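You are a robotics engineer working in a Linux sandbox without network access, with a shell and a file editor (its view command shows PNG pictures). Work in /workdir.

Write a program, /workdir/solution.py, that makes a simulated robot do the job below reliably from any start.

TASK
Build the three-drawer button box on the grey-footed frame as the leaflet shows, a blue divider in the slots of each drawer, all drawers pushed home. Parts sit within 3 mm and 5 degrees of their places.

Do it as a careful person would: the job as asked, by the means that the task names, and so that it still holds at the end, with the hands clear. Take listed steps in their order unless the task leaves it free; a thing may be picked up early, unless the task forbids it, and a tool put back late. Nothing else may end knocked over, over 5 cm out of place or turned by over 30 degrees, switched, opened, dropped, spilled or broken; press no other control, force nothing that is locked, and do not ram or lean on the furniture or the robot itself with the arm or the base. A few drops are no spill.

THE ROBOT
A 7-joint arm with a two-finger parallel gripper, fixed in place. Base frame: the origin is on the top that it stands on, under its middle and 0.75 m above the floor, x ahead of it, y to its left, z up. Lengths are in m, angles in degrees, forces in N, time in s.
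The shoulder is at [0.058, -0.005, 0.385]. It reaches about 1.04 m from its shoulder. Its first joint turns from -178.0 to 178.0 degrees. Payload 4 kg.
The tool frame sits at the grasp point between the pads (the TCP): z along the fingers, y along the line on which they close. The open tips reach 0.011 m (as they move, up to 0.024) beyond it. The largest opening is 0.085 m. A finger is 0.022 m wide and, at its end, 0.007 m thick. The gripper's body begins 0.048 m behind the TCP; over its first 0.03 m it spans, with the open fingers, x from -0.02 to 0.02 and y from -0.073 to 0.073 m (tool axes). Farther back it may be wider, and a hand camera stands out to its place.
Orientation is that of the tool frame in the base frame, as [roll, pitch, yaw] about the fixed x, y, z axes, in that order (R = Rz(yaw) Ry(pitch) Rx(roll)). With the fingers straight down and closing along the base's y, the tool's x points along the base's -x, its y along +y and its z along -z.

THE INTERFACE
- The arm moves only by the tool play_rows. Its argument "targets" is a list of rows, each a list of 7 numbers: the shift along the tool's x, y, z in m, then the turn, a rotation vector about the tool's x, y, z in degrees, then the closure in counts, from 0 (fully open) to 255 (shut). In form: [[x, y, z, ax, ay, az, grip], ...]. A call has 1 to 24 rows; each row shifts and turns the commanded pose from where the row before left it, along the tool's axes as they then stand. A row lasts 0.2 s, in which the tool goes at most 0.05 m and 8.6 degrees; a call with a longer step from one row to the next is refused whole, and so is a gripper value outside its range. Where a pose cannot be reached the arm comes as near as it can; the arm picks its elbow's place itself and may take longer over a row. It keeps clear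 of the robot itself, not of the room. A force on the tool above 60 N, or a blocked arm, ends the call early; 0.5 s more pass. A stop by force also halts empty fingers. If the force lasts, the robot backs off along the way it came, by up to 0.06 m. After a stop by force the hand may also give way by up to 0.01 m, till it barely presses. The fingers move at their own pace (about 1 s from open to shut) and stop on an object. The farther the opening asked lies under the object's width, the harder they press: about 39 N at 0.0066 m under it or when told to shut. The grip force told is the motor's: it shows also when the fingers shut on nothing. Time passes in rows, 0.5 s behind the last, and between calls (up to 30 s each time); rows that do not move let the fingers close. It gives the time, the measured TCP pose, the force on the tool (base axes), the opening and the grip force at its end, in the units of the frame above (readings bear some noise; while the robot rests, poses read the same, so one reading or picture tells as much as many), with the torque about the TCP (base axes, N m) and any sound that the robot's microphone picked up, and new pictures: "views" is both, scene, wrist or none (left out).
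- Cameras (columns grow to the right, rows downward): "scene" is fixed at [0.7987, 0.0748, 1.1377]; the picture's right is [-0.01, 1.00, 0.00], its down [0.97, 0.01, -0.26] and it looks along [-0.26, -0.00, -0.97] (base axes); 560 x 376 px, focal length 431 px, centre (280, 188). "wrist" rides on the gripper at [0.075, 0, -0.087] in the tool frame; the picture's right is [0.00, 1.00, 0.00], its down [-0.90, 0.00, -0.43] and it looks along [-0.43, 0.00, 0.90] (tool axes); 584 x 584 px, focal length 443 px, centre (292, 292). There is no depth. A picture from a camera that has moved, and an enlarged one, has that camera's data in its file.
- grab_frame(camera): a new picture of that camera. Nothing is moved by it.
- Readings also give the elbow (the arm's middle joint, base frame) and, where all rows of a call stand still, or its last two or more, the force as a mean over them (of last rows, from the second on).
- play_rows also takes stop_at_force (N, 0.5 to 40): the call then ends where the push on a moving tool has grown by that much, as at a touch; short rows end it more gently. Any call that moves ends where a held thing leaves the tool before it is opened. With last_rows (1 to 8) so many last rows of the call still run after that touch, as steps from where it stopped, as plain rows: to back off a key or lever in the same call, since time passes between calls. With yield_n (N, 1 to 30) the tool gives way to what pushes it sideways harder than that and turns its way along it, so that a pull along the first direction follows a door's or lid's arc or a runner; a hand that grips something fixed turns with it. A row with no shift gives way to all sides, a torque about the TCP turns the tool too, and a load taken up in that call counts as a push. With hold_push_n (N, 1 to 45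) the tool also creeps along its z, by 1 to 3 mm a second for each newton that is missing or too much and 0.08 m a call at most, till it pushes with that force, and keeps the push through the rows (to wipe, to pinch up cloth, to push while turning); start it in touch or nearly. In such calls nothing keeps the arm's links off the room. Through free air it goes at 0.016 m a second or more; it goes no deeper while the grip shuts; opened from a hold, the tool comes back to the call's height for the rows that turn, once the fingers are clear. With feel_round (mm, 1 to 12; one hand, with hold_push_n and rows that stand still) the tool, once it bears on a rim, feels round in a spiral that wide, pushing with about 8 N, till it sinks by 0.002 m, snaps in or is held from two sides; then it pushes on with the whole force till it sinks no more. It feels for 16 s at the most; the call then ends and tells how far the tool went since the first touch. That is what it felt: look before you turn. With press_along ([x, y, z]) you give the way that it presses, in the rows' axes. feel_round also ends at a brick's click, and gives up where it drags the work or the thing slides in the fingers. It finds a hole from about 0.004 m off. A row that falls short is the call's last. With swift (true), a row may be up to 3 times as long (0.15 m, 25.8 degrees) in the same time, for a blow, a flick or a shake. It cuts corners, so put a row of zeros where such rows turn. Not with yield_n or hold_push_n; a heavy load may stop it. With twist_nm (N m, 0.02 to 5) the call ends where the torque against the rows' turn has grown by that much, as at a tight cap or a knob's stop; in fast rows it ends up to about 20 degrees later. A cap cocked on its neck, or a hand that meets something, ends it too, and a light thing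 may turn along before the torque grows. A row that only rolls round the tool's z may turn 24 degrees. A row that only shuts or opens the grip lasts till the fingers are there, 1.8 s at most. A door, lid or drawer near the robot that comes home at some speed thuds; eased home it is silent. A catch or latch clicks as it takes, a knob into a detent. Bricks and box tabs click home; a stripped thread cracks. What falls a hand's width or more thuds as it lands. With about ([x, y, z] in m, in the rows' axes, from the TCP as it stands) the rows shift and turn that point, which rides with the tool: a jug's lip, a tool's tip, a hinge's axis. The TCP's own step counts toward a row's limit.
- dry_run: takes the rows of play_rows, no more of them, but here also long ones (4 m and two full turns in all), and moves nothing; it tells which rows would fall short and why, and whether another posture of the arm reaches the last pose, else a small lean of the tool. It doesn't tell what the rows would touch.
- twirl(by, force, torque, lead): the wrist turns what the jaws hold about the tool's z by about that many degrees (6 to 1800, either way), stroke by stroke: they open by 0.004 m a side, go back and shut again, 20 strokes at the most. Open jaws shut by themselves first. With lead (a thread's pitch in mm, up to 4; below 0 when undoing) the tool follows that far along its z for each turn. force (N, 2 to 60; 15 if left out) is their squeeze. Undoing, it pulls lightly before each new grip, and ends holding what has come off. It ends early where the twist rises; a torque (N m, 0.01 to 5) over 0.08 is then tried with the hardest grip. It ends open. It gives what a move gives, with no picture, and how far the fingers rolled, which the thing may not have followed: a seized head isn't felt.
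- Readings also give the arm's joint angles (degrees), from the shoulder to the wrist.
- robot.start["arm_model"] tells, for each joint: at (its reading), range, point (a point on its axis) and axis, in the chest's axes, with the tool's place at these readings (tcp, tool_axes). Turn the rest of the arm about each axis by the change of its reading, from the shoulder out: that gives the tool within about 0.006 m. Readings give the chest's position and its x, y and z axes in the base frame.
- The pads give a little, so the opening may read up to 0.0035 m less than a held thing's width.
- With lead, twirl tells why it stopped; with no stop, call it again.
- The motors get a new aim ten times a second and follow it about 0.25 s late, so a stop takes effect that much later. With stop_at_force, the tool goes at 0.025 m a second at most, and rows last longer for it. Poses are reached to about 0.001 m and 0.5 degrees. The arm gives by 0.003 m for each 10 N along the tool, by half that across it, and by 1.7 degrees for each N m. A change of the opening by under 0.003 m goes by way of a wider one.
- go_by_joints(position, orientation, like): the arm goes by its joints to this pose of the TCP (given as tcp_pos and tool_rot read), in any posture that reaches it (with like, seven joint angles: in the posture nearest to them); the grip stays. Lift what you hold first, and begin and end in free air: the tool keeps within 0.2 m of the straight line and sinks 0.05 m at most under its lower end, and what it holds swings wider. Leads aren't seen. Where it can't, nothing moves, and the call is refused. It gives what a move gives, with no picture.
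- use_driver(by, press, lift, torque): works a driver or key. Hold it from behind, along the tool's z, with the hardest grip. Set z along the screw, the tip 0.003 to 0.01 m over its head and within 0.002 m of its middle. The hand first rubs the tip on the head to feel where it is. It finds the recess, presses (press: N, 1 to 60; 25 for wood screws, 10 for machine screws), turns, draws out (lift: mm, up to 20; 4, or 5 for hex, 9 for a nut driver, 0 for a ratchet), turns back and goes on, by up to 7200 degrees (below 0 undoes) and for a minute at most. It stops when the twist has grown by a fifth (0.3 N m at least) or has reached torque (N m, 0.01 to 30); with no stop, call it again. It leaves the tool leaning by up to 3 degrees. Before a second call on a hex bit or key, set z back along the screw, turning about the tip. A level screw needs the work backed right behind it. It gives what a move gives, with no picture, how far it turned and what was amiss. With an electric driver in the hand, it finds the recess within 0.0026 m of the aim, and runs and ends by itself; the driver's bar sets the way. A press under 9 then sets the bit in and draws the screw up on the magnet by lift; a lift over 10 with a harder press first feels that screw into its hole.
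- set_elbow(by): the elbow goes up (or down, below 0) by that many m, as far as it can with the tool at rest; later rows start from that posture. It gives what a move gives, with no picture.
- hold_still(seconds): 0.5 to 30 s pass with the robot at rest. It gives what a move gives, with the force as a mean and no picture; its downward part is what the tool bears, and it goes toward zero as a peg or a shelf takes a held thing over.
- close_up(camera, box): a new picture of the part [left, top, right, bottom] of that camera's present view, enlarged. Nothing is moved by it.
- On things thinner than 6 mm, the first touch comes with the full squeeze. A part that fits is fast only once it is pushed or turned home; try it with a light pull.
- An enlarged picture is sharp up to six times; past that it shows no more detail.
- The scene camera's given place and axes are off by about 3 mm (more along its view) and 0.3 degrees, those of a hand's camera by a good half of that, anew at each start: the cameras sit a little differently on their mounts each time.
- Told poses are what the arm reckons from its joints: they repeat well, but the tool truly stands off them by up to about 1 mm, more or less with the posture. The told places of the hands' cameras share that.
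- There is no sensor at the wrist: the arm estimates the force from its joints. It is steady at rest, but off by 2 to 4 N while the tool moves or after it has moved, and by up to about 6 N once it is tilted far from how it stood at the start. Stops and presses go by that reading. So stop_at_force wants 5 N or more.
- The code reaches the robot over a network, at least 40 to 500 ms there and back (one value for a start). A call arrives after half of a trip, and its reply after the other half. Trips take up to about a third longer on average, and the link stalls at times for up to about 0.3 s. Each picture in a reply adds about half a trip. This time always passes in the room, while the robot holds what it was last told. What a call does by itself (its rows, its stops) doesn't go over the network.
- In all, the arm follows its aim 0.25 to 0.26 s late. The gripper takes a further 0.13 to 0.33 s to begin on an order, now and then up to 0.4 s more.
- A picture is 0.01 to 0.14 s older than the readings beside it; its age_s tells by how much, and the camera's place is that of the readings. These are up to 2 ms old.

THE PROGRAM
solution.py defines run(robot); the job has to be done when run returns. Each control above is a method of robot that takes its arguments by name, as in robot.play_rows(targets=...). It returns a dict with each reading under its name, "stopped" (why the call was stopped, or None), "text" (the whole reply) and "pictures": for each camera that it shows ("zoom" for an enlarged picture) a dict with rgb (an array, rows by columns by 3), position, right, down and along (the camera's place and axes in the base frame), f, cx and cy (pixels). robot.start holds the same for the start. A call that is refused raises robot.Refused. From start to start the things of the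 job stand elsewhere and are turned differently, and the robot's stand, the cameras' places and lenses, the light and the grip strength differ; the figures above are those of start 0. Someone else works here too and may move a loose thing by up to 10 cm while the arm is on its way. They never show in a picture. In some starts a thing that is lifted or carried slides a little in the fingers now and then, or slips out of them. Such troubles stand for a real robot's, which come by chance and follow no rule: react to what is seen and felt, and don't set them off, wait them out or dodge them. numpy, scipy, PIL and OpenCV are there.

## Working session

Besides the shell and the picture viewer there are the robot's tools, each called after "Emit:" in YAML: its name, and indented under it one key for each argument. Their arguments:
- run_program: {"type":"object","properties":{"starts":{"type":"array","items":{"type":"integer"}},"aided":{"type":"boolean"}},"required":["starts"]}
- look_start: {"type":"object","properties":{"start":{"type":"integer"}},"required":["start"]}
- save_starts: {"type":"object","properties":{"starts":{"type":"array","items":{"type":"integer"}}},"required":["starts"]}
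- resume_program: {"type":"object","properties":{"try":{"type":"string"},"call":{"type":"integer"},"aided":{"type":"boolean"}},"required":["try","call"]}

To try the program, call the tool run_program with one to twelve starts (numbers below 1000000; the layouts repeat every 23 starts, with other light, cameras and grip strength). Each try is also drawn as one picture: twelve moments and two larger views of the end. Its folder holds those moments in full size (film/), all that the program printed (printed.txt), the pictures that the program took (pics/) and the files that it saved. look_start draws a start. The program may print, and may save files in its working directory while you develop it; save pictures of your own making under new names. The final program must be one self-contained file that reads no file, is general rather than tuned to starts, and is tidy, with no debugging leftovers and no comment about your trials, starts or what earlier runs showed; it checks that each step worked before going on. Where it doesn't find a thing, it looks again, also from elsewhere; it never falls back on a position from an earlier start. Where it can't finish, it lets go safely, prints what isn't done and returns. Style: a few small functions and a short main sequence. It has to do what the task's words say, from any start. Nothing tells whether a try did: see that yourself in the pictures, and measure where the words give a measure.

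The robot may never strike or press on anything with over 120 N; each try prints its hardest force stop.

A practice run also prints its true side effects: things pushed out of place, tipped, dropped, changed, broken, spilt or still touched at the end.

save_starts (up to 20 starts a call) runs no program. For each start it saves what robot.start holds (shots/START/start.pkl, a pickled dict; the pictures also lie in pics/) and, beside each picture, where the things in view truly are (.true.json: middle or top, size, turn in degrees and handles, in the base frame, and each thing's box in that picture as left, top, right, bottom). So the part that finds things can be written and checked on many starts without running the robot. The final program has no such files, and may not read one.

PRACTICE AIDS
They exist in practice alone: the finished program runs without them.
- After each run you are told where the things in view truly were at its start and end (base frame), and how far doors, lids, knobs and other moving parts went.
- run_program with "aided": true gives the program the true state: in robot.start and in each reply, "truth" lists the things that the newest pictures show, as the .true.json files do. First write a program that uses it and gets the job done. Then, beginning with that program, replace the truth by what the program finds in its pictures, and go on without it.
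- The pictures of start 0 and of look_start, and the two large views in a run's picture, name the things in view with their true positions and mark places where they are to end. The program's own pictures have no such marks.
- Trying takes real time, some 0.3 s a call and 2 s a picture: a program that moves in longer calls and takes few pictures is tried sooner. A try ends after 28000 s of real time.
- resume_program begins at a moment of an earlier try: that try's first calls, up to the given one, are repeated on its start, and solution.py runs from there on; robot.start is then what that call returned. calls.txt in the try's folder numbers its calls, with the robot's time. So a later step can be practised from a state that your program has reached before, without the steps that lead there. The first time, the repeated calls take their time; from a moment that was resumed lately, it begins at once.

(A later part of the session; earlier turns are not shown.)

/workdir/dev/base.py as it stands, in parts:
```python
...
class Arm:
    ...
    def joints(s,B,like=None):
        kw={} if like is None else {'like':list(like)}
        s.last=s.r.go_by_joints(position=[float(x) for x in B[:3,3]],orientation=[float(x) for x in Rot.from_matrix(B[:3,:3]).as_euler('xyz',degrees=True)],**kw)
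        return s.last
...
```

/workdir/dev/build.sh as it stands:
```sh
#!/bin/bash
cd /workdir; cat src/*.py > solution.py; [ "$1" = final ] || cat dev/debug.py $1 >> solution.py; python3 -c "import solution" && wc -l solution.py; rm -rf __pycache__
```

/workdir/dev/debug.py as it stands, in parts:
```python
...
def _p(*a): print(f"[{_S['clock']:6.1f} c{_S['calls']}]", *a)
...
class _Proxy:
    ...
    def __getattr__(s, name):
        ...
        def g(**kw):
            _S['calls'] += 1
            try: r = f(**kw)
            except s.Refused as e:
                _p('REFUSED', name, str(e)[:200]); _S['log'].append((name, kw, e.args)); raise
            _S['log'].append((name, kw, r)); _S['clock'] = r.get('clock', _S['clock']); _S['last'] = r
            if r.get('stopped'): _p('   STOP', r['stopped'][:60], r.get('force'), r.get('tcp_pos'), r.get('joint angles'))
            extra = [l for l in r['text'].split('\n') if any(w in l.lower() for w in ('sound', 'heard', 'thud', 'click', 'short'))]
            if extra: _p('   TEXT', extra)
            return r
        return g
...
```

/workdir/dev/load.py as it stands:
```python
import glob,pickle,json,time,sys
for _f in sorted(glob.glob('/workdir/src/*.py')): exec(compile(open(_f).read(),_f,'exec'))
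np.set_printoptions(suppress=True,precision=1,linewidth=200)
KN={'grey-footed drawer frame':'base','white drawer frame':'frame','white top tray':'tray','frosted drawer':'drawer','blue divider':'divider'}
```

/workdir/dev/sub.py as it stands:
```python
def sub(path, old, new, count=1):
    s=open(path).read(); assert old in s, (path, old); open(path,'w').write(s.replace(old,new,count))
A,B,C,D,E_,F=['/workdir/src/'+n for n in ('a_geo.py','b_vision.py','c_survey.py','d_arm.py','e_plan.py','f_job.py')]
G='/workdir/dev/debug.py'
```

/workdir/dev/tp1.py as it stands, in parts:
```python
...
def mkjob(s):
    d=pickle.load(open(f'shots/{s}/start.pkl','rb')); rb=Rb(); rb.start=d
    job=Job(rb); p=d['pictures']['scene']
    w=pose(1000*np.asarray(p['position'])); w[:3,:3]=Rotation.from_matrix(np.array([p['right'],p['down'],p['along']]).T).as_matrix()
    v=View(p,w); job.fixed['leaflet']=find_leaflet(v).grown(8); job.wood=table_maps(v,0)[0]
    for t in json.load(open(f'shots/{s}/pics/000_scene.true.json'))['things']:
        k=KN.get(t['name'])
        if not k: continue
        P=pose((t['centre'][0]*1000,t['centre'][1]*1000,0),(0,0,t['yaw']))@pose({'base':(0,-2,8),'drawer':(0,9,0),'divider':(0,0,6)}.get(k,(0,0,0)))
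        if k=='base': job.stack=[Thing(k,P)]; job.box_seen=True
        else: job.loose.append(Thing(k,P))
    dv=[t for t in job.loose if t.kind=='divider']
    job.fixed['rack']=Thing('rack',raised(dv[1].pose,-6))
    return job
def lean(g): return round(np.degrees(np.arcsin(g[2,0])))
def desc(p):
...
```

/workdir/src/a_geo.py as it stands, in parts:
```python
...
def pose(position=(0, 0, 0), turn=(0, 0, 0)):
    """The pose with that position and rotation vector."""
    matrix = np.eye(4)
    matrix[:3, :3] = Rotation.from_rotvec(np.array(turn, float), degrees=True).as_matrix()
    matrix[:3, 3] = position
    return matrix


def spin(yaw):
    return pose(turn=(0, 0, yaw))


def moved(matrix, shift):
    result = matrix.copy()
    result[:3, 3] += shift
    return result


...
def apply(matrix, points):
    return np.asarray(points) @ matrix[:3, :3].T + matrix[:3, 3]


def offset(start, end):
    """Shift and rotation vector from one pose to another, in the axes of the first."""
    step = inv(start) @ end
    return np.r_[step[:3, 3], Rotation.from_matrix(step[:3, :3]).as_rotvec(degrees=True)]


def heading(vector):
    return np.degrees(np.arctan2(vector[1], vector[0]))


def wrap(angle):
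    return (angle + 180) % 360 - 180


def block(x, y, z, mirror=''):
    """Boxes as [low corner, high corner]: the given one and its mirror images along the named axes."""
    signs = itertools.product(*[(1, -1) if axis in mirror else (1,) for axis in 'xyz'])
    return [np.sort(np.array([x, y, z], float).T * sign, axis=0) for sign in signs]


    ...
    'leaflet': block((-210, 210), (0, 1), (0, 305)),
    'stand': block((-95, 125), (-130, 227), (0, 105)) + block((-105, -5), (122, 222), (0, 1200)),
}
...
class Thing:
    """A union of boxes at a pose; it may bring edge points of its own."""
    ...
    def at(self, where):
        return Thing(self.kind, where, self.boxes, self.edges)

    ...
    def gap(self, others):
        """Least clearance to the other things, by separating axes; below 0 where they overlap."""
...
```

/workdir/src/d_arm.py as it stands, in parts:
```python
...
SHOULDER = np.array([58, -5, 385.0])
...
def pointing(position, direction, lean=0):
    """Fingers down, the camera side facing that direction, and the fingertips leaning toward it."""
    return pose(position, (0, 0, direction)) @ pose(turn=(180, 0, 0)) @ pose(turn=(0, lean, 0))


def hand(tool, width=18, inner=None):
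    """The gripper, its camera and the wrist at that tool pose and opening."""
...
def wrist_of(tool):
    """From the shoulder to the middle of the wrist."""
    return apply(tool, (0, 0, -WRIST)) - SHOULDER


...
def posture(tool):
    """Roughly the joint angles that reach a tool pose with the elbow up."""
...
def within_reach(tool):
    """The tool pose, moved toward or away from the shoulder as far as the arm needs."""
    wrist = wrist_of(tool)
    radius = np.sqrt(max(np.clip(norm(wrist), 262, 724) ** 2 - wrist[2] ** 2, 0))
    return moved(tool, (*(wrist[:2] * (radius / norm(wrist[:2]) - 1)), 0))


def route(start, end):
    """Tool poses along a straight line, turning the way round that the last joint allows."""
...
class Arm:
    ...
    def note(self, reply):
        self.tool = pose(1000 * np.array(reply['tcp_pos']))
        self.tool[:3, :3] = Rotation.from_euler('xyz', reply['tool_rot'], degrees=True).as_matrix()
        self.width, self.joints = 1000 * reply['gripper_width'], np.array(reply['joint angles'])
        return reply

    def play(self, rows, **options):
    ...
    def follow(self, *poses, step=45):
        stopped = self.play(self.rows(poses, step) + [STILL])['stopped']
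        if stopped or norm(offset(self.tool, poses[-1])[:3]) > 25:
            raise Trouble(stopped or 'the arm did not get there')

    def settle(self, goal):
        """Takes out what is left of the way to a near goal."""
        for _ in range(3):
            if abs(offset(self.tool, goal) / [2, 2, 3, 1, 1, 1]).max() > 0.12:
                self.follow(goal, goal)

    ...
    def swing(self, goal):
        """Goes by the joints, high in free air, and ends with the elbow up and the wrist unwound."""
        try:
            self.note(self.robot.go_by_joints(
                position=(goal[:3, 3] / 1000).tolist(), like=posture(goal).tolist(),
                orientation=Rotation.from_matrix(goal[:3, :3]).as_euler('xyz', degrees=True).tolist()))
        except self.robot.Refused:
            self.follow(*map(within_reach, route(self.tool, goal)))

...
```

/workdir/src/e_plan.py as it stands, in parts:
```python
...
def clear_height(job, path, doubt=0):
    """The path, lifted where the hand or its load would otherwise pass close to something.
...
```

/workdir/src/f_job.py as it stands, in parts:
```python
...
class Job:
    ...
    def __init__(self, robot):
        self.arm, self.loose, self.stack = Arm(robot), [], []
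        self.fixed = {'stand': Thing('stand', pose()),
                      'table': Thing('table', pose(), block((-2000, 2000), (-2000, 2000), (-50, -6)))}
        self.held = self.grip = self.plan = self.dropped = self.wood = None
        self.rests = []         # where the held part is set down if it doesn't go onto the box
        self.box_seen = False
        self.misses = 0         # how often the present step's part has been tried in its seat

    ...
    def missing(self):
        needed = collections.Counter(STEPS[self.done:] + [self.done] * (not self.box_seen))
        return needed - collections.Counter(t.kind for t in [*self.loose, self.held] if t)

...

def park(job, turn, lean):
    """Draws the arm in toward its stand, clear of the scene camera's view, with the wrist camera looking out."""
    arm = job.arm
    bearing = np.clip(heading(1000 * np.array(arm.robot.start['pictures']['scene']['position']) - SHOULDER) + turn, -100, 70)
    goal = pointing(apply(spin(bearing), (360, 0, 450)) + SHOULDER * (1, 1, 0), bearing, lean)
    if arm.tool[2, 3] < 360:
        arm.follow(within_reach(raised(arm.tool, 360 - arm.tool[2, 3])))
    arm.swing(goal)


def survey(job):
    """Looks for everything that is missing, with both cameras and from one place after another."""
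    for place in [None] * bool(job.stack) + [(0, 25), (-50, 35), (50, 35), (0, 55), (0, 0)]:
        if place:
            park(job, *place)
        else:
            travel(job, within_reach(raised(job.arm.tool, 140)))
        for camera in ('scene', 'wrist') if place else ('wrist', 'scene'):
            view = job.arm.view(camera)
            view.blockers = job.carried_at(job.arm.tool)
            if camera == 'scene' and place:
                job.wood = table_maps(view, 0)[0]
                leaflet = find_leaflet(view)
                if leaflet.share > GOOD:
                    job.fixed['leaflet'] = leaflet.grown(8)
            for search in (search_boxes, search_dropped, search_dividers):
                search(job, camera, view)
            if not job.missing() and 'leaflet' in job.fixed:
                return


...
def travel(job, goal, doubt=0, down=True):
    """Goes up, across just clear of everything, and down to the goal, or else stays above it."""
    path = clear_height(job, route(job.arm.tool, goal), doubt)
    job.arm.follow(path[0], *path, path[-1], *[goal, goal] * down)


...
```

```bash
cd /workdir && python3 - <<'EOF'
exec(open('dev/sub.py').read())
sub(D,"""        self.width, self.joints = 1000 * reply['gripper_width'], np.array(reply['joint angles'])
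""","""        self.width, self.joints = 1000 * reply['gripper_width'], np.array(reply['joint angles'])
        self.elbow = 1000 * np.array(reply['elbow'])
""")
sub(D,"""    def settle(self, goal):""","""    def glide(self, path):
        \"\"\"Follows a long path in stages. The elbow swings out to the side as the hand turns, and is raised again.\"\"\"
        stage = [path[0]]
        for count, where in enumerate(path, 1):
            stage.append(where)
            if abs(posture(where)[6] - posture(stage[0])[6]) > 40 or count == len(path):
                self.follow(*stage)
                stage = [where]
                if abs(apply(spin(-heading(wrist_of(self.tool))), self.elbow - SHOULDER)[1]) > 75:
                    self.note(self.robot.set_elbow(by=0.3))

    def settle(self, goal):""")
sub(D,"self.follow(*map(within_reach, route(self.tool, goal)))","self.glide([within_reach(where) for where in route(self.tool, goal)])")
sub(F,"""    path = clear_height(job, route(job.arm.tool, goal), doubt)
    job.arm.follow(path[0], *path, path[-1], *[goal, goal] * down)
""","""    job.arm.glide(clear_height(job, route(job.arm.tool, goal), doubt))
    if down:
        job.arm.follow(goal, goal)
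""")
sub(F,"""def park(job, turn, lean):""","""def wall_behind(leaflet, rack):
    \"\"\"The room's wall is just behind the leaflet's prop, and runs along the table as the rack does.\"\"\"
    yaw = heading(leaflet.pose[:3, 0])
    yaw += wrap(4 * (heading(rack.pose[:3, 0]) - yaw)) / 4
    return Thing('wall', pose(leaflet.middle * (1, 1, 0), (0, 0, yaw)))


def park(job, turn, lean):""")
sub(A,"""    'stand': block""","""    'wall': block((-2000, 2000), (150, 900), (0, 2000)),
    'table': block((-2000, 2000), (-2000, 2000), (-50, -6)),
    'stand': block""")
sub(F,"""        self.fixed = {'stand': Thing('stand', pose()),
                      'table': Thing('table', pose(), block((-2000, 2000), (-2000, 2000), (-50, -6)))}
""","""        self.fixed = {kind: Thing(kind, pose()) for kind in ('stand', 'table')}
""")
sub(F,"""            if not job.missing() and 'leaflet' in job.fixed:
""","""            if 'leaflet' in job.fixed and 'rack' in job.fixed:
                job.fixed['wall'] = wall_behind(job.fixed['leaflet'], job.fixed['rack'])
            if not job.missing() and 'leaflet' in job.fixed:
""")
sub(F,"""    arm.swing(goal)
""","""    if hand(goal, arm.width).gap(job.fixed.values()) > 30:
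        arm.swing(goal)
""")
sub('/workdir/dev/tp1.py',"    return job\n","    job.fixed['wall']=wall_behind(job.fixed['leaflet'],job.fixed['rack'])\n    return job\n")
sub(G,"extra = [l for l in r['text'].split('\\n') if any(w in l.lower() for w in ('sound', 'heard', 'thud', 'click', 'short'))]","extra = [l for l in r['text'].split('\\n') if any(w in l.lower() for w in ('sound', 'heard', 'thud', 'click', 'short', 'leant', 'out of reach')) and name != 'set_elbow']\n            if name == 'set_elbow': _p('   elbow', r['joint angles'])")
EOF
cat > /tmp/t6.py <<'EOF'
exec(open('/workdir/dev/tp1.py').read().split("if __name__")[0])
for s in range(40):
    job=mkjob(s); w=job.fixed['wall']; r=job.fixed['rack']
    true=Thing('wall',moved(w.pose,0)); true.pose[:3,3]=r.pose[:3,3]; true.pose=true.pose@pose((0,280,0))
    o=[]
    for turn,lean in [(0, 25), (-50, 35), (50, 35), (0, 55), (0, 0)]:
        bearing = np.clip(heading(1000 * np.array(job.arm.robot.start['pictures']['scene']['position']) - SHOULDER) + turn, -100, 70)
        goal = pointing(apply(spin(bearing), (360, 0, 450)) + SHOULDER * (1, 1, 0), bearing, lean)
        o.append((round(hand(goal,85).gap(job.fixed.values())),round(hand(goal,85).gap([true]))))
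    print(s,'wall-rack',round(offset(r.at(moved(w.pose,r.pose[:3,3]-w.pose[:3,3])).pose,w.pose)[1]+150),'start gap',round(hand(job.arm.tool,85).gap([w])),o)
EOF
python3 /tmp/t6.py
```

```text
0 wall-rack 394 start gap 645 [(214, 336), (241, 379), (86, 126), (91, 258), (334, 426)]
1 wall-rack 396 start gap 655 [(268, 510), (246, 576), (142, 260), (144, 456), (334, 559)]
2 wall-rack 384 start gap 399 [(252, 387), (249, 357), (127, 248), (128, 279), (334, 515)]
3 wall-rack 415 start gap 48 [(218, 397), (244, 428), (94, 201), (94, 312), (334, 497)]
4 wall-rack 411 start gap 661 [(242, 377), (249, 365), (117, 227), (118, 275), (334, 498)]
5 wall-rack 403 start gap 535 [(234, 368), (248, 369), (110, 205), (110, 271), (334, 483)]
6 wall-rack 438 start gap 189 [(222, 355), (246, 375), (100, 171), (98, 265), (334, 460)]
7 wall-rack 403 start gap 471 [(222, 454), (246, 475), (100, 271), (98, 365), (334, 560)]
8 wall-rack 401 start gap 633 [(164, 278), (29, 58), (58, 309), (95, 206), (283, 360)]
9 wall-rack 362 start gap 79 [(156, 329), (193, 334), (58, 231), (93, 233), (269, 442)]
10 wall-rack 342 start gap 411 [(240, 375), (249, 366), (116, 222), (116, 274), (334, 495)]
11 wall-rack 398 start gap 263 [(131, 363), (162, 194), (58, 359), (85, 269), (225, 475)]
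12 wall-rack 334 start gap 485 [(143, 316), (182, 339), (58, 231), (90, 228), (248, 421)]
13 wall-rack 384 start gap 380 [(238, 373), (249, 367), (114, 216), (114, 273), (334, 491)]
14 wall-rack 394 start gap 0 [(137, 310), (177, 341), (58, 231), (88, 225), (237, 410)]
15 wall-rack 369 start gap 503 [(242, 377), (249, 365), (117, 226), (118, 275), (334, 497)]
16 wall-rack 369 start gap 269 [(129, 315), (86, 148), (58, 309), (85, 220), (222, 428)]
17 wall-rack 420 start gap 353 [(115, 327), (166, 176), (58, 309), (79, 225), (193, 448)]
18 wall-rack 368 start gap 537 [(116, 289), (166, 339), (58, 231), (79, 218), (195, 368)]
19 wall-rack 403 start gap 221 [(241, 375), (249, 366), (116, 222), (116, 274), (334, 495)]
20 wall-rack 406 start gap 590 [(141, 314), (180, 340), (58, 231), (89, 227), (244, 417)]
21 wall-rack 409 start gap 288 [(124, 319), (137, 158), (58, 309), (83, 221), (211, 435)]
22 wall-rack 352 start gap 401 [(209, 382), (212, 290), (77, 250), (91, 260), (334, 527)]
23 wall-rack 395 start gap 160 [(223, 355), (246, 374), (100, 172), (99, 265), (334, 461)]
24 wall-rack 403 start gap 680 [(261, 497), (248, 570), (135, 237), (137, 453), (334, 532)]
25 wall-rack 388 start gap 542 [(214, 336), (241, 379), (84, 126), (91, 258), (332, 426)]
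26 wall-rack 423 start gap 244 [(213, 383), (240, 428), (83, 169), (90, 307), (334, 470)]
27 wall-rack 408 start gap 111 [(236, 371), (249, 368), (112, 211), (112, 272), (334, 487)]
28 wall-rack 396 start gap 227 [(228, 362), (247, 372), (105, 189), (104, 268), (334, 472)]
29 wall-rack 432 start gap 610 [(204, 315), (233, 372), (70, 81), (94, 251), (334, 382)]
30 wall-rack 399 start gap 736 [(227, 460), (247, 473), (104, 285), (103, 367), (334, 570)]
31 wall-rack 402 start gap 543 [(133, 311), (109, 137), (58, 309), (86, 218), (231, 421)]
32 wall-rack 360 start gap 542 [(159, 332), (195, 332), (58, 231), (94, 234), (274, 447)]
33 wall-rack 334 start gap 221 [(276, 414), (238, 335), (149, 278), (151, 294), (334, 556)]
34 wall-rack 399 start gap 509 [(163, 330), (81, 111), (58, 359), (95, 256), (282, 412)]
35 wall-rack 332 start gap 354 [(186, 359), (218, 315), (58, 231), (97, 246), (318, 491)]
36 wall-rack 397 start gap 574 [(222, 354), (246, 375), (99, 170), (98, 265), (334, 460)]
37 wall-rack 388 start gap 13 [(162, 335), (198, 330), (58, 231), (94, 236), (280, 453)]
38 wall-rack 374 start gap 238 [(216, 341), (243, 380), (82, 138), (93, 260), (334, 437)]
39 wall-rack 366 start gap 575 [(134, 311), (72, 136), (58, 309), (86, 218), (231, 421)]
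```

```bash
cd /workdir && dev/build.sh && cat > dev/sum.sh <<'EOF'
#!/bin/bash
# summary of runs: dev/sum.sh 022
for d in /workdir/runs/$1_*; do echo "== $(basename $d) $(grep END $d/printed.txt | cut -c1-80) elbows $(grep -c '   elbow' $d/printed.txt)"; grep -h "^Step\|^Not done\|DETOUR\|REFUSED\|leant\|out of reach\|Traceback\|Error" $d/printed.txt | sed 's/ joints.*DETOUR/ DETOUR/; s/; the commanded.*//' | cut -c1-230; done
EOF
chmod +x dev/sum.sh
```

```text
1404 solution.py
```

Emit:
run_program:
  starts: [13,3,8,9]

```text
start 13: the program ran to its end; ended at 588 s after 303 calls; force stops 0; side effects: none; picture: runs/022_start13/film.png
truly, at the start (base frame, m): grey-footed drawer frame middle [0.383, 0.143, 0.033], turned -51.0 degrees; white drawer frame middle [0.297, 0.001, 0.029], turned 38.0 degrees; white drawer frame middle [0.448, -0.086, 0.029], turned -148.0 degrees; white top tray middle [0.155, -0.174, 0.013], turned -146.0 degrees; frosted drawer middle [0.49, 0.309, 0.022], turned 145.0 degrees; blue divider middle [0.606, 0.32, 0.025], turned 45.0 degrees; frosted drawer middle [0.594, 0.098, 0.022], turned -163.0 degrees; blue divider middle [0.634, 0.349, 0.025], turned 45.0 degrees; frosted drawer middle [0.768, 0.216, 0.022], turned 59.0 degrees; blue divider middle [0.662, 0.377, 0.025], turned 45.0 degrees; leaflet middle [0.282, 0.361, 0.133], turned 43.0 degrees
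truly, at the end (base frame, m): grey-footed drawer frame middle [0.386, 0.145, 0.033], turned -50.0 degrees; white drawer frame middle [0.385, 0.143, 0.087], turned -50.0 degrees; white drawer frame middle [0.385, 0.143, 0.137], turned -50.0 degrees; white top tray middle [0.385, 0.144, 0.171], turned 130.0 degrees; frosted drawer middle [0.376, 0.137, 0.084], turned -50.0 degrees; blue divider middle [0.384, 0.143, 0.034], turned 130.0 degrees; frosted drawer middle [0.376, 0.137, 0.034], turned -50.0 degrees; blue divider middle [0.384, 0.143, 0.084], turned 130.0 degrees; frosted drawer middle [0.377, 0.137, 0.134], turned -50.0 degrees; blue divider middle [0.384, 0.143, 0.134], turned -51.0 degrees; leaflet middle [0.282, 0.361, 0.133], turned 43.0 degrees
.06, 0.18] [383.4 142.1 114.5] yaw -50.65 tilt -0.13,-0.13
[ 532.5 c272]    v60 refresh drawer share 0.78 n 204 d [-0.1  0.   0.2] [-0.05, -0.07, 0.2] [383.9 143.2 112. ] yaw -50.17 tilt 0.03,-0.18
[ 532.5 c272]    check error divider 0.8 [ 0.4  0.1 -0.1] [ 0.  -0.  -0.4]
[ 532.5 c272] attempt 8 tray
[ 532.5 c272] fetch tray [ 153.5 -175.9   -0.3] yaw -145.96 tilt 0.01,-0.05 at [ 7.  58.5 34.3] down [ 0.4  0.3 -0.9] roll 0 w 3 cost 3.9 joints [ 35.   26.4  -7.2 104.5   3.2  64.   -4.3]
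[ 542.0 c275]    elbow [-81.9, 27.3, 28.8, 131.5, -35.9, 56.8, -6.3]
[ 544.4 c277]    v61 sight tray share 0.89 n 321 d [-2.4  0.2  0.2] [0.2, 0.16, -0.24] [ 155.6 -174.7   -0.2] yaw -146.20 tilt -0.15,0.15
[ 544.4 c277]    fetch error tray 2.7 [-2.4  0.2  0.2] [ 0.2  0.2 -0.2]
[ 548.8 c279]    ease 36 left [1.1 0.6 0.2] [-0.2  0.3  0. ] F [-0.4, 3.2, -0.5]
[ 551.4 c281]    v62 fetch tray share 0.79 n 169 d [ 0. -0.  0.] [-0.14, -0.0, -0.04] [ 155.6 -174.5   -0.3] yaw -146.20 tilt -0.15,0.24
[ 551.4 c281]    v62 fetch tray share 0.87 n 165 d [ 0.2 -0.1  0.3] [-0.08, -0.15, 0.11] [ 155.7 -174.4   -0.5] yaw -146.25 tilt -0.30,0.11
[ 552.9 c282] insert tray pull 0 misses 0 w 2.9 joints [-85.   53.8   9.3 131.5 -68.5  34.8  15.4]
[ 563.0 c285]    elbow [18.6, 31.8, -21.6, 115.7, 24.2, 65.6, 6.4]
[ 567.0 c287]    elbow [39.4, 24.1, -24.1, 119.0, 43.2, 60.9, 37.7]
[ 569.0 c289]    v63 in_hand tray share 0.94 n 154 d [1.5 0.2 2.8] [0.34, -0.35, -0.04] SLID 
[ 569.0 c289]    v63 sight frame share 0.92 n 140 d [ 1.1  0.9 -0.2] [0.07, -0.23, -0.06] [385.6 143.1 107.8] yaw -50.45 tilt 0.10,-0.07
[ 573.3 c292]    v64 in_hand tray share 0.91 n 154 d [-0. -0. -0.] [-0.04, 0.0, 0.01]  
[ 579.0 c296]    ease 14 left [-0.5  0.2 -0.4] [-0.1  0.   0.1] F [-1.7, 0.6, 1.5]
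[ 579.8 c297]    v65 in_hand tray share 0.90 n 141 d [ 0.  -0.2 -0. ] [-0.49, -0.0, 0.18]  
[ 579.8 c297]    insert error tray 1.0 [-0.3 -0.4 -0.2] [-0.4  0.   0.2]
[ 579.8 c297] let_go [386.  143.2 157.6] yaw 129.71 tilt -0.14,-0.30 joints [ 38.2  28.4 -18.4 133.8  58.1  45.6  23.1] ideal [ 52.8  27.1   0.  133.4   0.   27.   76.9]
[ 585.1 c301]    v66 sight tray share 0.83 n 360 d [0.7 0.3 0.5] [0.1, -0.1, 0.05] [385.3 143.5 158.1] yaw 129.76 tilt -0.04,-0.19
[ 585.1 c301]    v66 fallen tray share 0.82 surplus 126 blue 0.00 mid [385.3 143.5 171.1] low 158.1 up [-0.0, -0.0, 1.0]
[ 585.1 c301]    check error tray 0.7 [ 0.3 -0.   0.3] [-0.1 -0.   0.2]
[ 585.1 c301] recover put_back True w 18.0
[ 588.1 c303] END real 886 done 9

start 3: the program ran to its end; ended at 677 s after 327 calls; force stops 0; side effects: none; picture: runs/022_start3/film.png
truly, at the start (base frame, m): grey-footed drawer frame middle [0.428, 0.248, 0.033], turned 158.0 degrees; white drawer frame middle [0.298, 0.115, 0.029], turned 35.0 degrees; white drawer frame middle [0.484, 0.016, 0.029], turned 16.0 degrees; white top tray middle [0.29, -0.166, 0.013], turned 97.0 degrees; frosted drawer middle [0.565, 0.429, 0.022], turned 55.0 degrees; blue divider middle [0.677, 0.462, 0.025], turned 45.0 degrees; frosted drawer middle [0.702, 0.293, 0.022], turned -145.0 degrees; blue divider middle [0.705, 0.49, 0.025], turned 45.0 degrees; frosted drawer middle [0.629, 0.143, 0.022], turned 58.0 degrees; blue divider middle [0.733, 0.518, 0.025], turned 45.0 degrees; leaflet middle [0.404, 0.594, 0.133], turned 39.0 degrees
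truly, at the end (base frame, m): grey-footed drawer frame middle [0.427, 0.247, 0.033], turned 158.0 degrees; white drawer frame middle [0.428, 0.248, 0.137], turned 158.0 degrees; white drawer frame middle [0.428, 0.248, 0.087], turned 158.0 degrees; white top tray middle [0.428, 0.248, 0.171], turned 158.0 degrees; frosted drawer middle [0.431, 0.257, 0.134], turned 158.0 degrees; blue divider middle [0.428, 0.249, 0.134], turned -21.0 degrees; leaflet middle [0.404, 0.594, 0.133], turned 39.0 degrees
 34.9  37.9   2.  105.2  -2.8  37.5  37.4] ideal [ 34.1  38.4   0.  104.3   0.   37.9  34.4]
[ 621.4 c299]    v71 sight divider share 0.96 n 128 d [-1.1 -0.3 -0.7] [-0.05, 0.28, 0.13] [426.6 249.1 114.1] yaw -21.31 tilt -0.71,0.04
[ 621.4 c299]    v71 refresh drawer share 0.92 n 302 d [-0.1  0.1  0.3] [0.01, -0.05, -0.16] [427.4 249.3 111.5] yaw 158.65 tilt 0.30,0.07
[ 621.4 c299]    check error divider 0.4 [-0.2 -0.3 -0. ] [0.  0.  0.1]
[ 621.4 c299] attempt 8 tray
[ 621.4 c299] fetch tray [ 288.6 -168.1   -2.3] yaw 96.82 tilt -0.10,0.40 at [  0.  -58.5  32. ] down [-0. -0. -1.] roll 0 w 3 cost 1.8 joints [25.3 35.2  1.6 86.3 -1.6 59.1 45.5]
[ 630.5 c302]    elbow [0.5, 19.3, 28.5, 131.7, -16.2, 32.4, -20.9]
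[ 635.4 c305]    v72 sight tray share 0.94 n 300 d [ 2.2 -1.5  1.8] [-0.11, -0.14, 0.11] [ 289.8 -165.7   -0.5] yaw 96.93 tilt 0.04,0.29
[ 635.4 c305]    fetch error tray 3.4 [ 2.2 -1.5  1.8] [-0.1 -0.1  0.1]
[ 640.6 c307]    ease 36 left [0.2 0.2 0.2] [ 0.1 -0.   0.4] F [0.0, 0.3, 1.3]
[ 643.2 c309]    v73 fetch tray share 0.99 n 138 d [-0.  0. -0.] [0.98, -0.0, 0.02] [ 290.3 -166.2   -1.2] yaw 97.28 tilt -0.06,-0.58
[ 643.2 c309]    v73 fetch tray share 1.00 n 138 d [-0.  0. -0.] [0.12, -0.21, -0.03] [ 290.3 -166.1   -1.3] yaw 97.31 tilt 0.15,-0.69
[ 645.2 c310] insert tray pull 0 misses 0 w 2.7 joints [-24.   46.6   6.7 129.1 -44.4   6.6 -10. ]
[ 653.0 c313]    v74 in_hand tray share 0.97 n 138 d [0. 0. 0.] [-0.13, 0.0, 0.01]  
[ 653.0 c313]    v74 sight frame share 0.86 n 138 d [-0.  -0.5 -0.1] [0.04, 0.0, -0.07] [427.  248.3 107.3] yaw 158.28 tilt 0.25,0.09
[ 657.9 c316]    v75 in_hand tray share 0.99 n 138 d [-0. -0. -0.] [0.08, 0.0, -0.01]  
[ 657.9 c316]    v75 refresh frame share 0.46 n 61 d [0.7 0.3 0. ] [0.0, 0.02, 0.24] [426.2 248.3 107.3] yaw 158.52 tilt 0.23,0.09
[ 665.0 c320]    ease 14 left [ 0.   0.1 -0.9] [ 0.1 -0.1  0. ] F [-0.4, 1.1, 3.5]
[ 666.1 c321]    v76 in_hand tray share 0.87 n 135 d [-0. -0. -0.] [-0.15, 0.0, 0.1]  
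[ 666.1 c321]    insert error tray 0.6 [-0.1  0.2  0.2] [0.2 0.1 0. ]
[ 666.1 c321] let_go [427.2 248.1 157.5] yaw 158.31 tilt 0.14,0.31 joints [ 47.9  39.7  15.6  93.6 -12.3  49.4 -49.2] ideal [ 38.5  39.7   0.   92.2   0.   49.  -60.1]
[ 672.9 c325]    v77 sight tray share 0.88 n 311 d [ 0.3 -0.3 -0.3] [0.08, 0.05, 0.05] [426.9 248.4 157.2] yaw 158.35 tilt 0.09,0.39
[ 672.9 c325]    check error tray 0.4 [ 0.3 -0.1 -0. ] [0.  0.  0.1]
[ 672.9 c325] recover put_back True w 18.0
[ 676.3 c327] END real 943 done 9

start 8: the program ran to its end; ended at 470 s after 251 calls; force stops 0; side effects: none; picture: runs/022_start8/film.png
truly, at the start (base frame, m): grey-footed drawer frame middle [0.537, 0.243, 0.033], turned -172.0 degrees; white drawer frame middle [0.767, 0.118, 0.029], turned 156.0 degrees; white drawer frame middle [0.569, 0.411, 0.029], turned -81.0 degrees; white top tray middle [0.794, 0.375, 0.013], turned -138.0 degrees; frosted drawer middle [0.37, 0.176, 0.022], turned 90.0 degrees; blue divider middle [0.245, 0.202, 0.025], turned 180.0 degrees; frosted drawer middle [0.35, 0.372, 0.022], turned -68.0 degrees; blue divider middle [0.205, 0.202, 0.025], turned 180.0 degrees; frosted drawer middle [0.096, 0.368, 0.022], turned -75.0 degrees; blue divider middle [0.165, 0.202, 0.025], turned 180.0 degrees
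truly, at the end (base frame, m): grey-footed drawer frame middle [0.538, 0.242, 0.033], turned -172.0 degrees; white drawer frame middle [0.537, 0.243, 0.087], turned -172.0 degrees; white drawer frame middle [0.538, 0.243, 0.137], turned -172.0 degrees; white top tray middle [0.538, 0.243, 0.171], turned -172.0 degrees; frosted drawer middle [0.537, 0.253, 0.134], turned -172.0 degrees; blue divider middle [0.538, 0.244, 0.084], turned -172.0 degrees; frosted drawer middle [0.536, 0.254, 0.034], turned -172.0 degrees; blue divider middle [0.538, 0.245, 0.034], turned 8.0 degrees; frosted drawer middle [0.536, 0.253, 0.084], turned -172.0 degrees; blue divider middle [0.539, 0.244, 0.134], turned 8.0 degrees; leaflet middle [0.414, -0.067, 0.133], turned -168.0 degrees
.8 -0.2] [ 0.1  0.2 -0.1]
[ 413.6 c218] let_go [538.5 244.5 114.3] yaw 8.10 tilt -0.29,0.23 joints [ 15.7  47.9  16.4  94.5 -54.5  55.8 -47.6] ideal [  6.3  47.5   0.   93.5   0.   39.5 -88.4]
[ 419.8 c222]    v54 sight divider share 1.00 n 76 d [ 0.3  0.  -0.4] [-0.02, -0.05, -0.09] [538.8 244.5 113.9] yaw 8.01 tilt -0.25,0.21
[ 419.8 c222]    v54 refresh drawer share 0.88 n 180 d [-0.5  0.6  0.1] [-0.06, 0.06, -0.22] [538.3 244.7 111.6] yaw -172.04 tilt 0.04,-0.15
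[ 419.8 c222]    check error divider 0.6 [ 0.4 -0.5 -0.2] [-0.  -0.1 -0. ]
[ 419.8 c222] attempt 8 tray
[ 419.8 c222] fetch tray [795.4 376.6  -1.6] yaw 42.43 tilt 0.21,-0.15 at [-7.  58.5 34.3] down [ 0.4  0.3 -0.9] roll 0 w 3 cost 3.7 joints [ 27.9  37.2  17.  101.9 -54.3  52.7 -58.1]
[ 430.7 c227]    v55 sight tray share 0.95 n 304 d [-2.4 -0.6  1.1] [0.11, 0.17, -0.05] [794.1 374.5  -0.4] yaw 42.38 tilt 0.04,-0.03
[ 430.7 c227]    fetch error tray 2.8 [-2.4 -0.6  1.1] [ 0.1  0.2 -0. ]
[ 435.2 c229]    ease 35 left [-0.3 -0.2  0.2] [ 0.  -0.1 -0.1] F [0.8, 1.1, 0.4]
[ 437.4 c231]    v56 fetch tray share 0.96 n 113 d [-0.  -0.1 -0. ] [0.19, -0.0, 0.18] [793.7 374.4   0.3] yaw 42.24 tilt 0.04,0.26
[ 437.4 c231]    v56 fetch tray share 0.99 n 112 d [-0.  -0.   0.1] [-0.34, -0.22, -0.22] [793.8 374.2   0.6] yaw 42.26 tilt -0.18,-0.15
[ 439.0 c232] insert tray pull 0 misses 0 w 2.8 joints [ 27.   72.7  -3.   54.3 -11.7  24.3  24.6]
[ 445.7 c234]    elbow [64.8, 24.6, 30.6, 124.0, 14.0, 7.9, -42.0]
[ 449.1 c237]    v57 in_hand tray share 1.00 n 111 d [-0.3  0.2  0.5] [0.47, 0.25, 0.09] SLID 
[ 449.1 c237]    v57 sight frame share 0.92 n 170 d [-0.   0.6 -0.2] [0.01, 0.13, -0.11] [537.4 243.1 107.3] yaw -172.01 tilt -0.05,0.04
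[ 453.7 c240]    v58 in_hand tray share 1.00 n 111 d [ 0. -0. -0.] [-0.04, 0.0, -0.01]  
[ 459.8 c244]    ease 13 left [-0.2  0.3 -1.8] [-0.1 -0.   0.3] F [-0.6, 2.0, 2.0]
[ 460.7 c245]    v59 in_hand tray share 1.00 n 111 d [ 0.  -0.1  0. ] [-0.23, 0.0, 0.02]  
[ 460.7 c245]    insert error tray 1.5 [ 0.3 -0.5  1. ] [-0.2 -0.   0.2]
[ 460.7 c245] let_go [537.8 242.7 158.3] yaw 8.18 tilt 0.07,-0.27 joints [ 59.9  37.7  25.8 112.3   9.2   7.6 -43. ] ideal [ 42.5  36.4   0.  110.6   0.    7.5 -34.3]
[ 466.5 c249]    v60 sight tray share 0.96 n 304 d [ 0.2  0.1 -0.5] [0.07, 0.18, -0.03] [537.9 242.9 157.8] yaw 8.15 tilt -0.11,-0.20
[ 466.5 c249]    check error tray 1.1 [ 0.5 -0.4  0.4] [-0.   0.   0.2]
[ 466.5 c249] recover put_back True w 18.1
[ 469.4 c251] END real 685 done 9

start 9: the program ran to its end; ended at 533 s after 292 calls; force stops 0; side effects: none; picture: runs/022_start9/film.png
truly, at the start (base frame, m): grey-footed drawer frame middle [0.275, 0.317, 0.033], turned -72.0 degrees; white drawer frame middle [0.266, 0.133, 0.029], turned -10.0 degrees; white drawer frame middle [0.452, 0.216, 0.029], turned 101.0 degrees; white top tray middle [0.29, -0.051, 0.013], turned 68.0 degrees; frosted drawer middle [0.266, 0.503, 0.022], turned 111.0 degrees; blue divider middle [0.252, 0.655, 0.025], turned 90.0 degrees; frosted drawer middle [0.44, 0.515, 0.022], turned -18.0 degrees; blue divider middle [0.252, 0.695, 0.025], turned 90.0 degrees; frosted drawer middle [0.394, 0.743, 0.022], turned -9.0 degrees; blue divider middle [0.252, 0.735, 0.025], turned 90.0 degrees; leaflet middle [0.022, 0.611, 0.133], turned 99.0 degrees
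truly, at the end (base frame, m): grey-footed drawer frame middle [0.276, 0.317, 0.033], turned -72.0 degrees; white drawer frame middle [0.274, 0.317, 0.137], turned -72.0 degrees; white drawer frame middle [0.274, 0.317, 0.087], turned -72.0 degrees; white top tray middle [0.274, 0.317, 0.171], turned -72.0 degrees; frosted drawer middle [0.265, 0.313, 0.034], turned -72.0 degrees; frosted drawer middle [0.264, 0.314, 0.134], turned -72.0 degrees
  114.4] yaw -71.86 tilt -0.17,-0.27 joints [ 48.   38.5  -1.5 104.6  -9.6  50.2 -24.2] ideal [ 49.4  38.9   0.  103.6   0.   50.4 -31.5]
[ 481.6 c263]    v62 sight divider share 0.95 n 117 d [-0.1 -1.6 -0.5] [-0.0, 0.02, -0.12] [270.7 316.6 113.9] yaw -71.97 tilt -0.19,-0.28
[ 481.6 c263]    v62 refresh drawer share 0.82 n 231 d [-0.6 -0.6  0.2] [-0.04, -0.04, 0.11] [271.1 317.1 112.2] yaw -71.81 tilt -0.16,-0.54
[ 481.6 c263]    check error divider 1.8 [ 0.4 -0.6 -1.3] [ 0.3  0.  -0.2]
[ 481.6 c263] attempt 8 tray
[ 481.6 c263] fetch tray [289.3 -50.8   1. ] yaw 68.40 tilt -0.15,-0.03 at [  0.  -58.5  32. ] down [-0. -0. -1.] roll 0 w 3 cost 2.3 joints [ 57.2  32.   -2.4  82.3  -9.4  77.1 -38.3]
[ 490.8 c267]    v63 sight tray share 0.89 n 336 d [ 1.5  0.3 -0.9] [0.12, -0.23, 0.01] [289.6 -49.3   0.1] yaw 68.40 tilt 0.08,0.08
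[ 490.8 c267]    fetch error tray 2.1 [ 1.5  0.3 -0.9] [ 0.1 -0.2  0. ]
[ 495.4 c269]    ease 36 left [-0.2  0.1 -0.2] [ 0.  -0.1  0.2] F [-0.2, 1.3, 0.1]
[ 497.4 c271]    v64 fetch tray share 0.76 n 144 d [ 0.   0.4 -0. ] [0.76, 0.0, 0.04] [290.  -49.8  -0.6] yaw 68.56 tilt 0.08,-0.66
[ 497.4 c271]    v64 fetch tray share 0.93 n 143 d [0.5 0.1 0.1] [0.38, 0.01, 0.11] [290.  -50.2  -1.1] yaw 68.45 tilt 0.08,-1.04
[ 499.1 c272] insert tray pull 0 misses 0 w 2.7 joints [-16.4  46.2  -2.9 135.7 -48.7  -2.7 -48.3]
[ 513.1 c278]    v65 in_hand tray share 0.86 n 143 d [ 0.  0. -0.] [-0.22, 0.0, -0.08]  
[ 513.1 c278]    v65 sight frame share 0.79 n 119 d [ 1.1  0.8 -1. ] [-0.01, -0.2, -0.01] [273.6 315.6 107.6] yaw -71.91 tilt 0.02,-0.67
[ 517.1 c281]    v66 in_hand tray share 0.92 n 143 d [0. 0. 0.] [-0.5, -0.0, 0.03]  
[ 517.1 c281]    v66 refresh frame share 0.75 n 92 d [-0.2 -0.2  0. ] [0.02, 0.0, -0.0] [273.3 315.8 107.6] yaw -71.92 tilt 0.01,-0.65
[ 523.2 c285]    ease 13 left [ 0.5  0.1 -0.7] [-0.2 -0.1  0.1] F [0.4, 0.9, 0.4]
[ 524.0 c286]    v67 in_hand tray share 0.88 n 143 d [ 0.  -0.1  0. ] [0.31, 0.0, -0.03]  
[ 524.0 c286]    insert error tray 1.7 [-0.2 -0.9 -0.8] [-0.5  0.1  0.1]
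[ 524.0 c286] let_go [272.9 315.9 156.8] yaw -71.77 tilt -0.12,-1.13 joints [ 45.3  26.4 -21.2 123.6  16.4  32.9  29.9] ideal [ 61.7  24.9   0.  123.3   0.   32.   46.6]
[ 530.1 c290]    v68 sight tray share 0.87 n 320 d [0.5 0.4 1.5] [0.34, -0.25, -0.42] [273.5 315.5 158.2] yaw -72.18 tilt 0.13,-0.79
[ 530.1 c290]    check error tray 1.1 [ 0.3 -0.5  0.5] [ 0.  -0.  -0.3]
[ 530.1 c290] recover put_back True w 18.0
[ 532.9 c292] END real 757 done 9
```

```bash
cd /workdir; dev/sum.sh 022; ls runs/022_start3 runs/022_start3/film | grep -v "^v[0-9]\|state" | head -40; python3 - <<'EOF'
import cv2,numpy as np
ims=[cv2.imread(f'/workdir/runs/022_start{s}/film.png')[600:] for s in (3,9,8,13)]
cv2.imwrite('/tmp/m116.png',np.vstack(ims))
EOF
```

```text
== 022_start13 [ 588.1 c303] END real 886 done 9 elbows 8
[  10.1 c11] fetch frame [298.2  -0.2   0. ] yaw 38.22 tilt 0.00,0.00 at [-58.   -7.   42.3] down [-0.3  0.4 -0.9] roll 0 w 3 cost 6.2 DETOUR to [ 348. -260.    0.] yaw 0.00 tilt 0.00,0.00
Step 7: the drawer has moved in the fingers
== 022_start3 [ 676.3 c327] END real 943 done 9 elbows 8
Step 3: the fingers met something on the way to the frame
Step 3: the frame is not where it was
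Step 8: the divider did not go home
Step 8: the drawer is not where it was
Step 8: the divider did not go home
Step 8: the divider did not go home
== 022_start8 [ 469.4 c251] END real 685 done 9 elbows 4
== 022_start9 [ 532.9 c292] END real 757 done 9 elbows 7
Step 1: stopped in row 8: the held thing left the tool
Step 1: the drawer is not where it was
runs/022_start3:
calls.txt
film
film.png
log.pkl
pics
printed.txt
solution.py

runs/022_start3/film:
00_0s.png
01_19s.png
02_59s.png
03_84s.png
04_125s.png
05_161s.png
06_226s.png
07_279s.png
08_387s.png
09_485s.png
10_638s.png
11_677s.png
```

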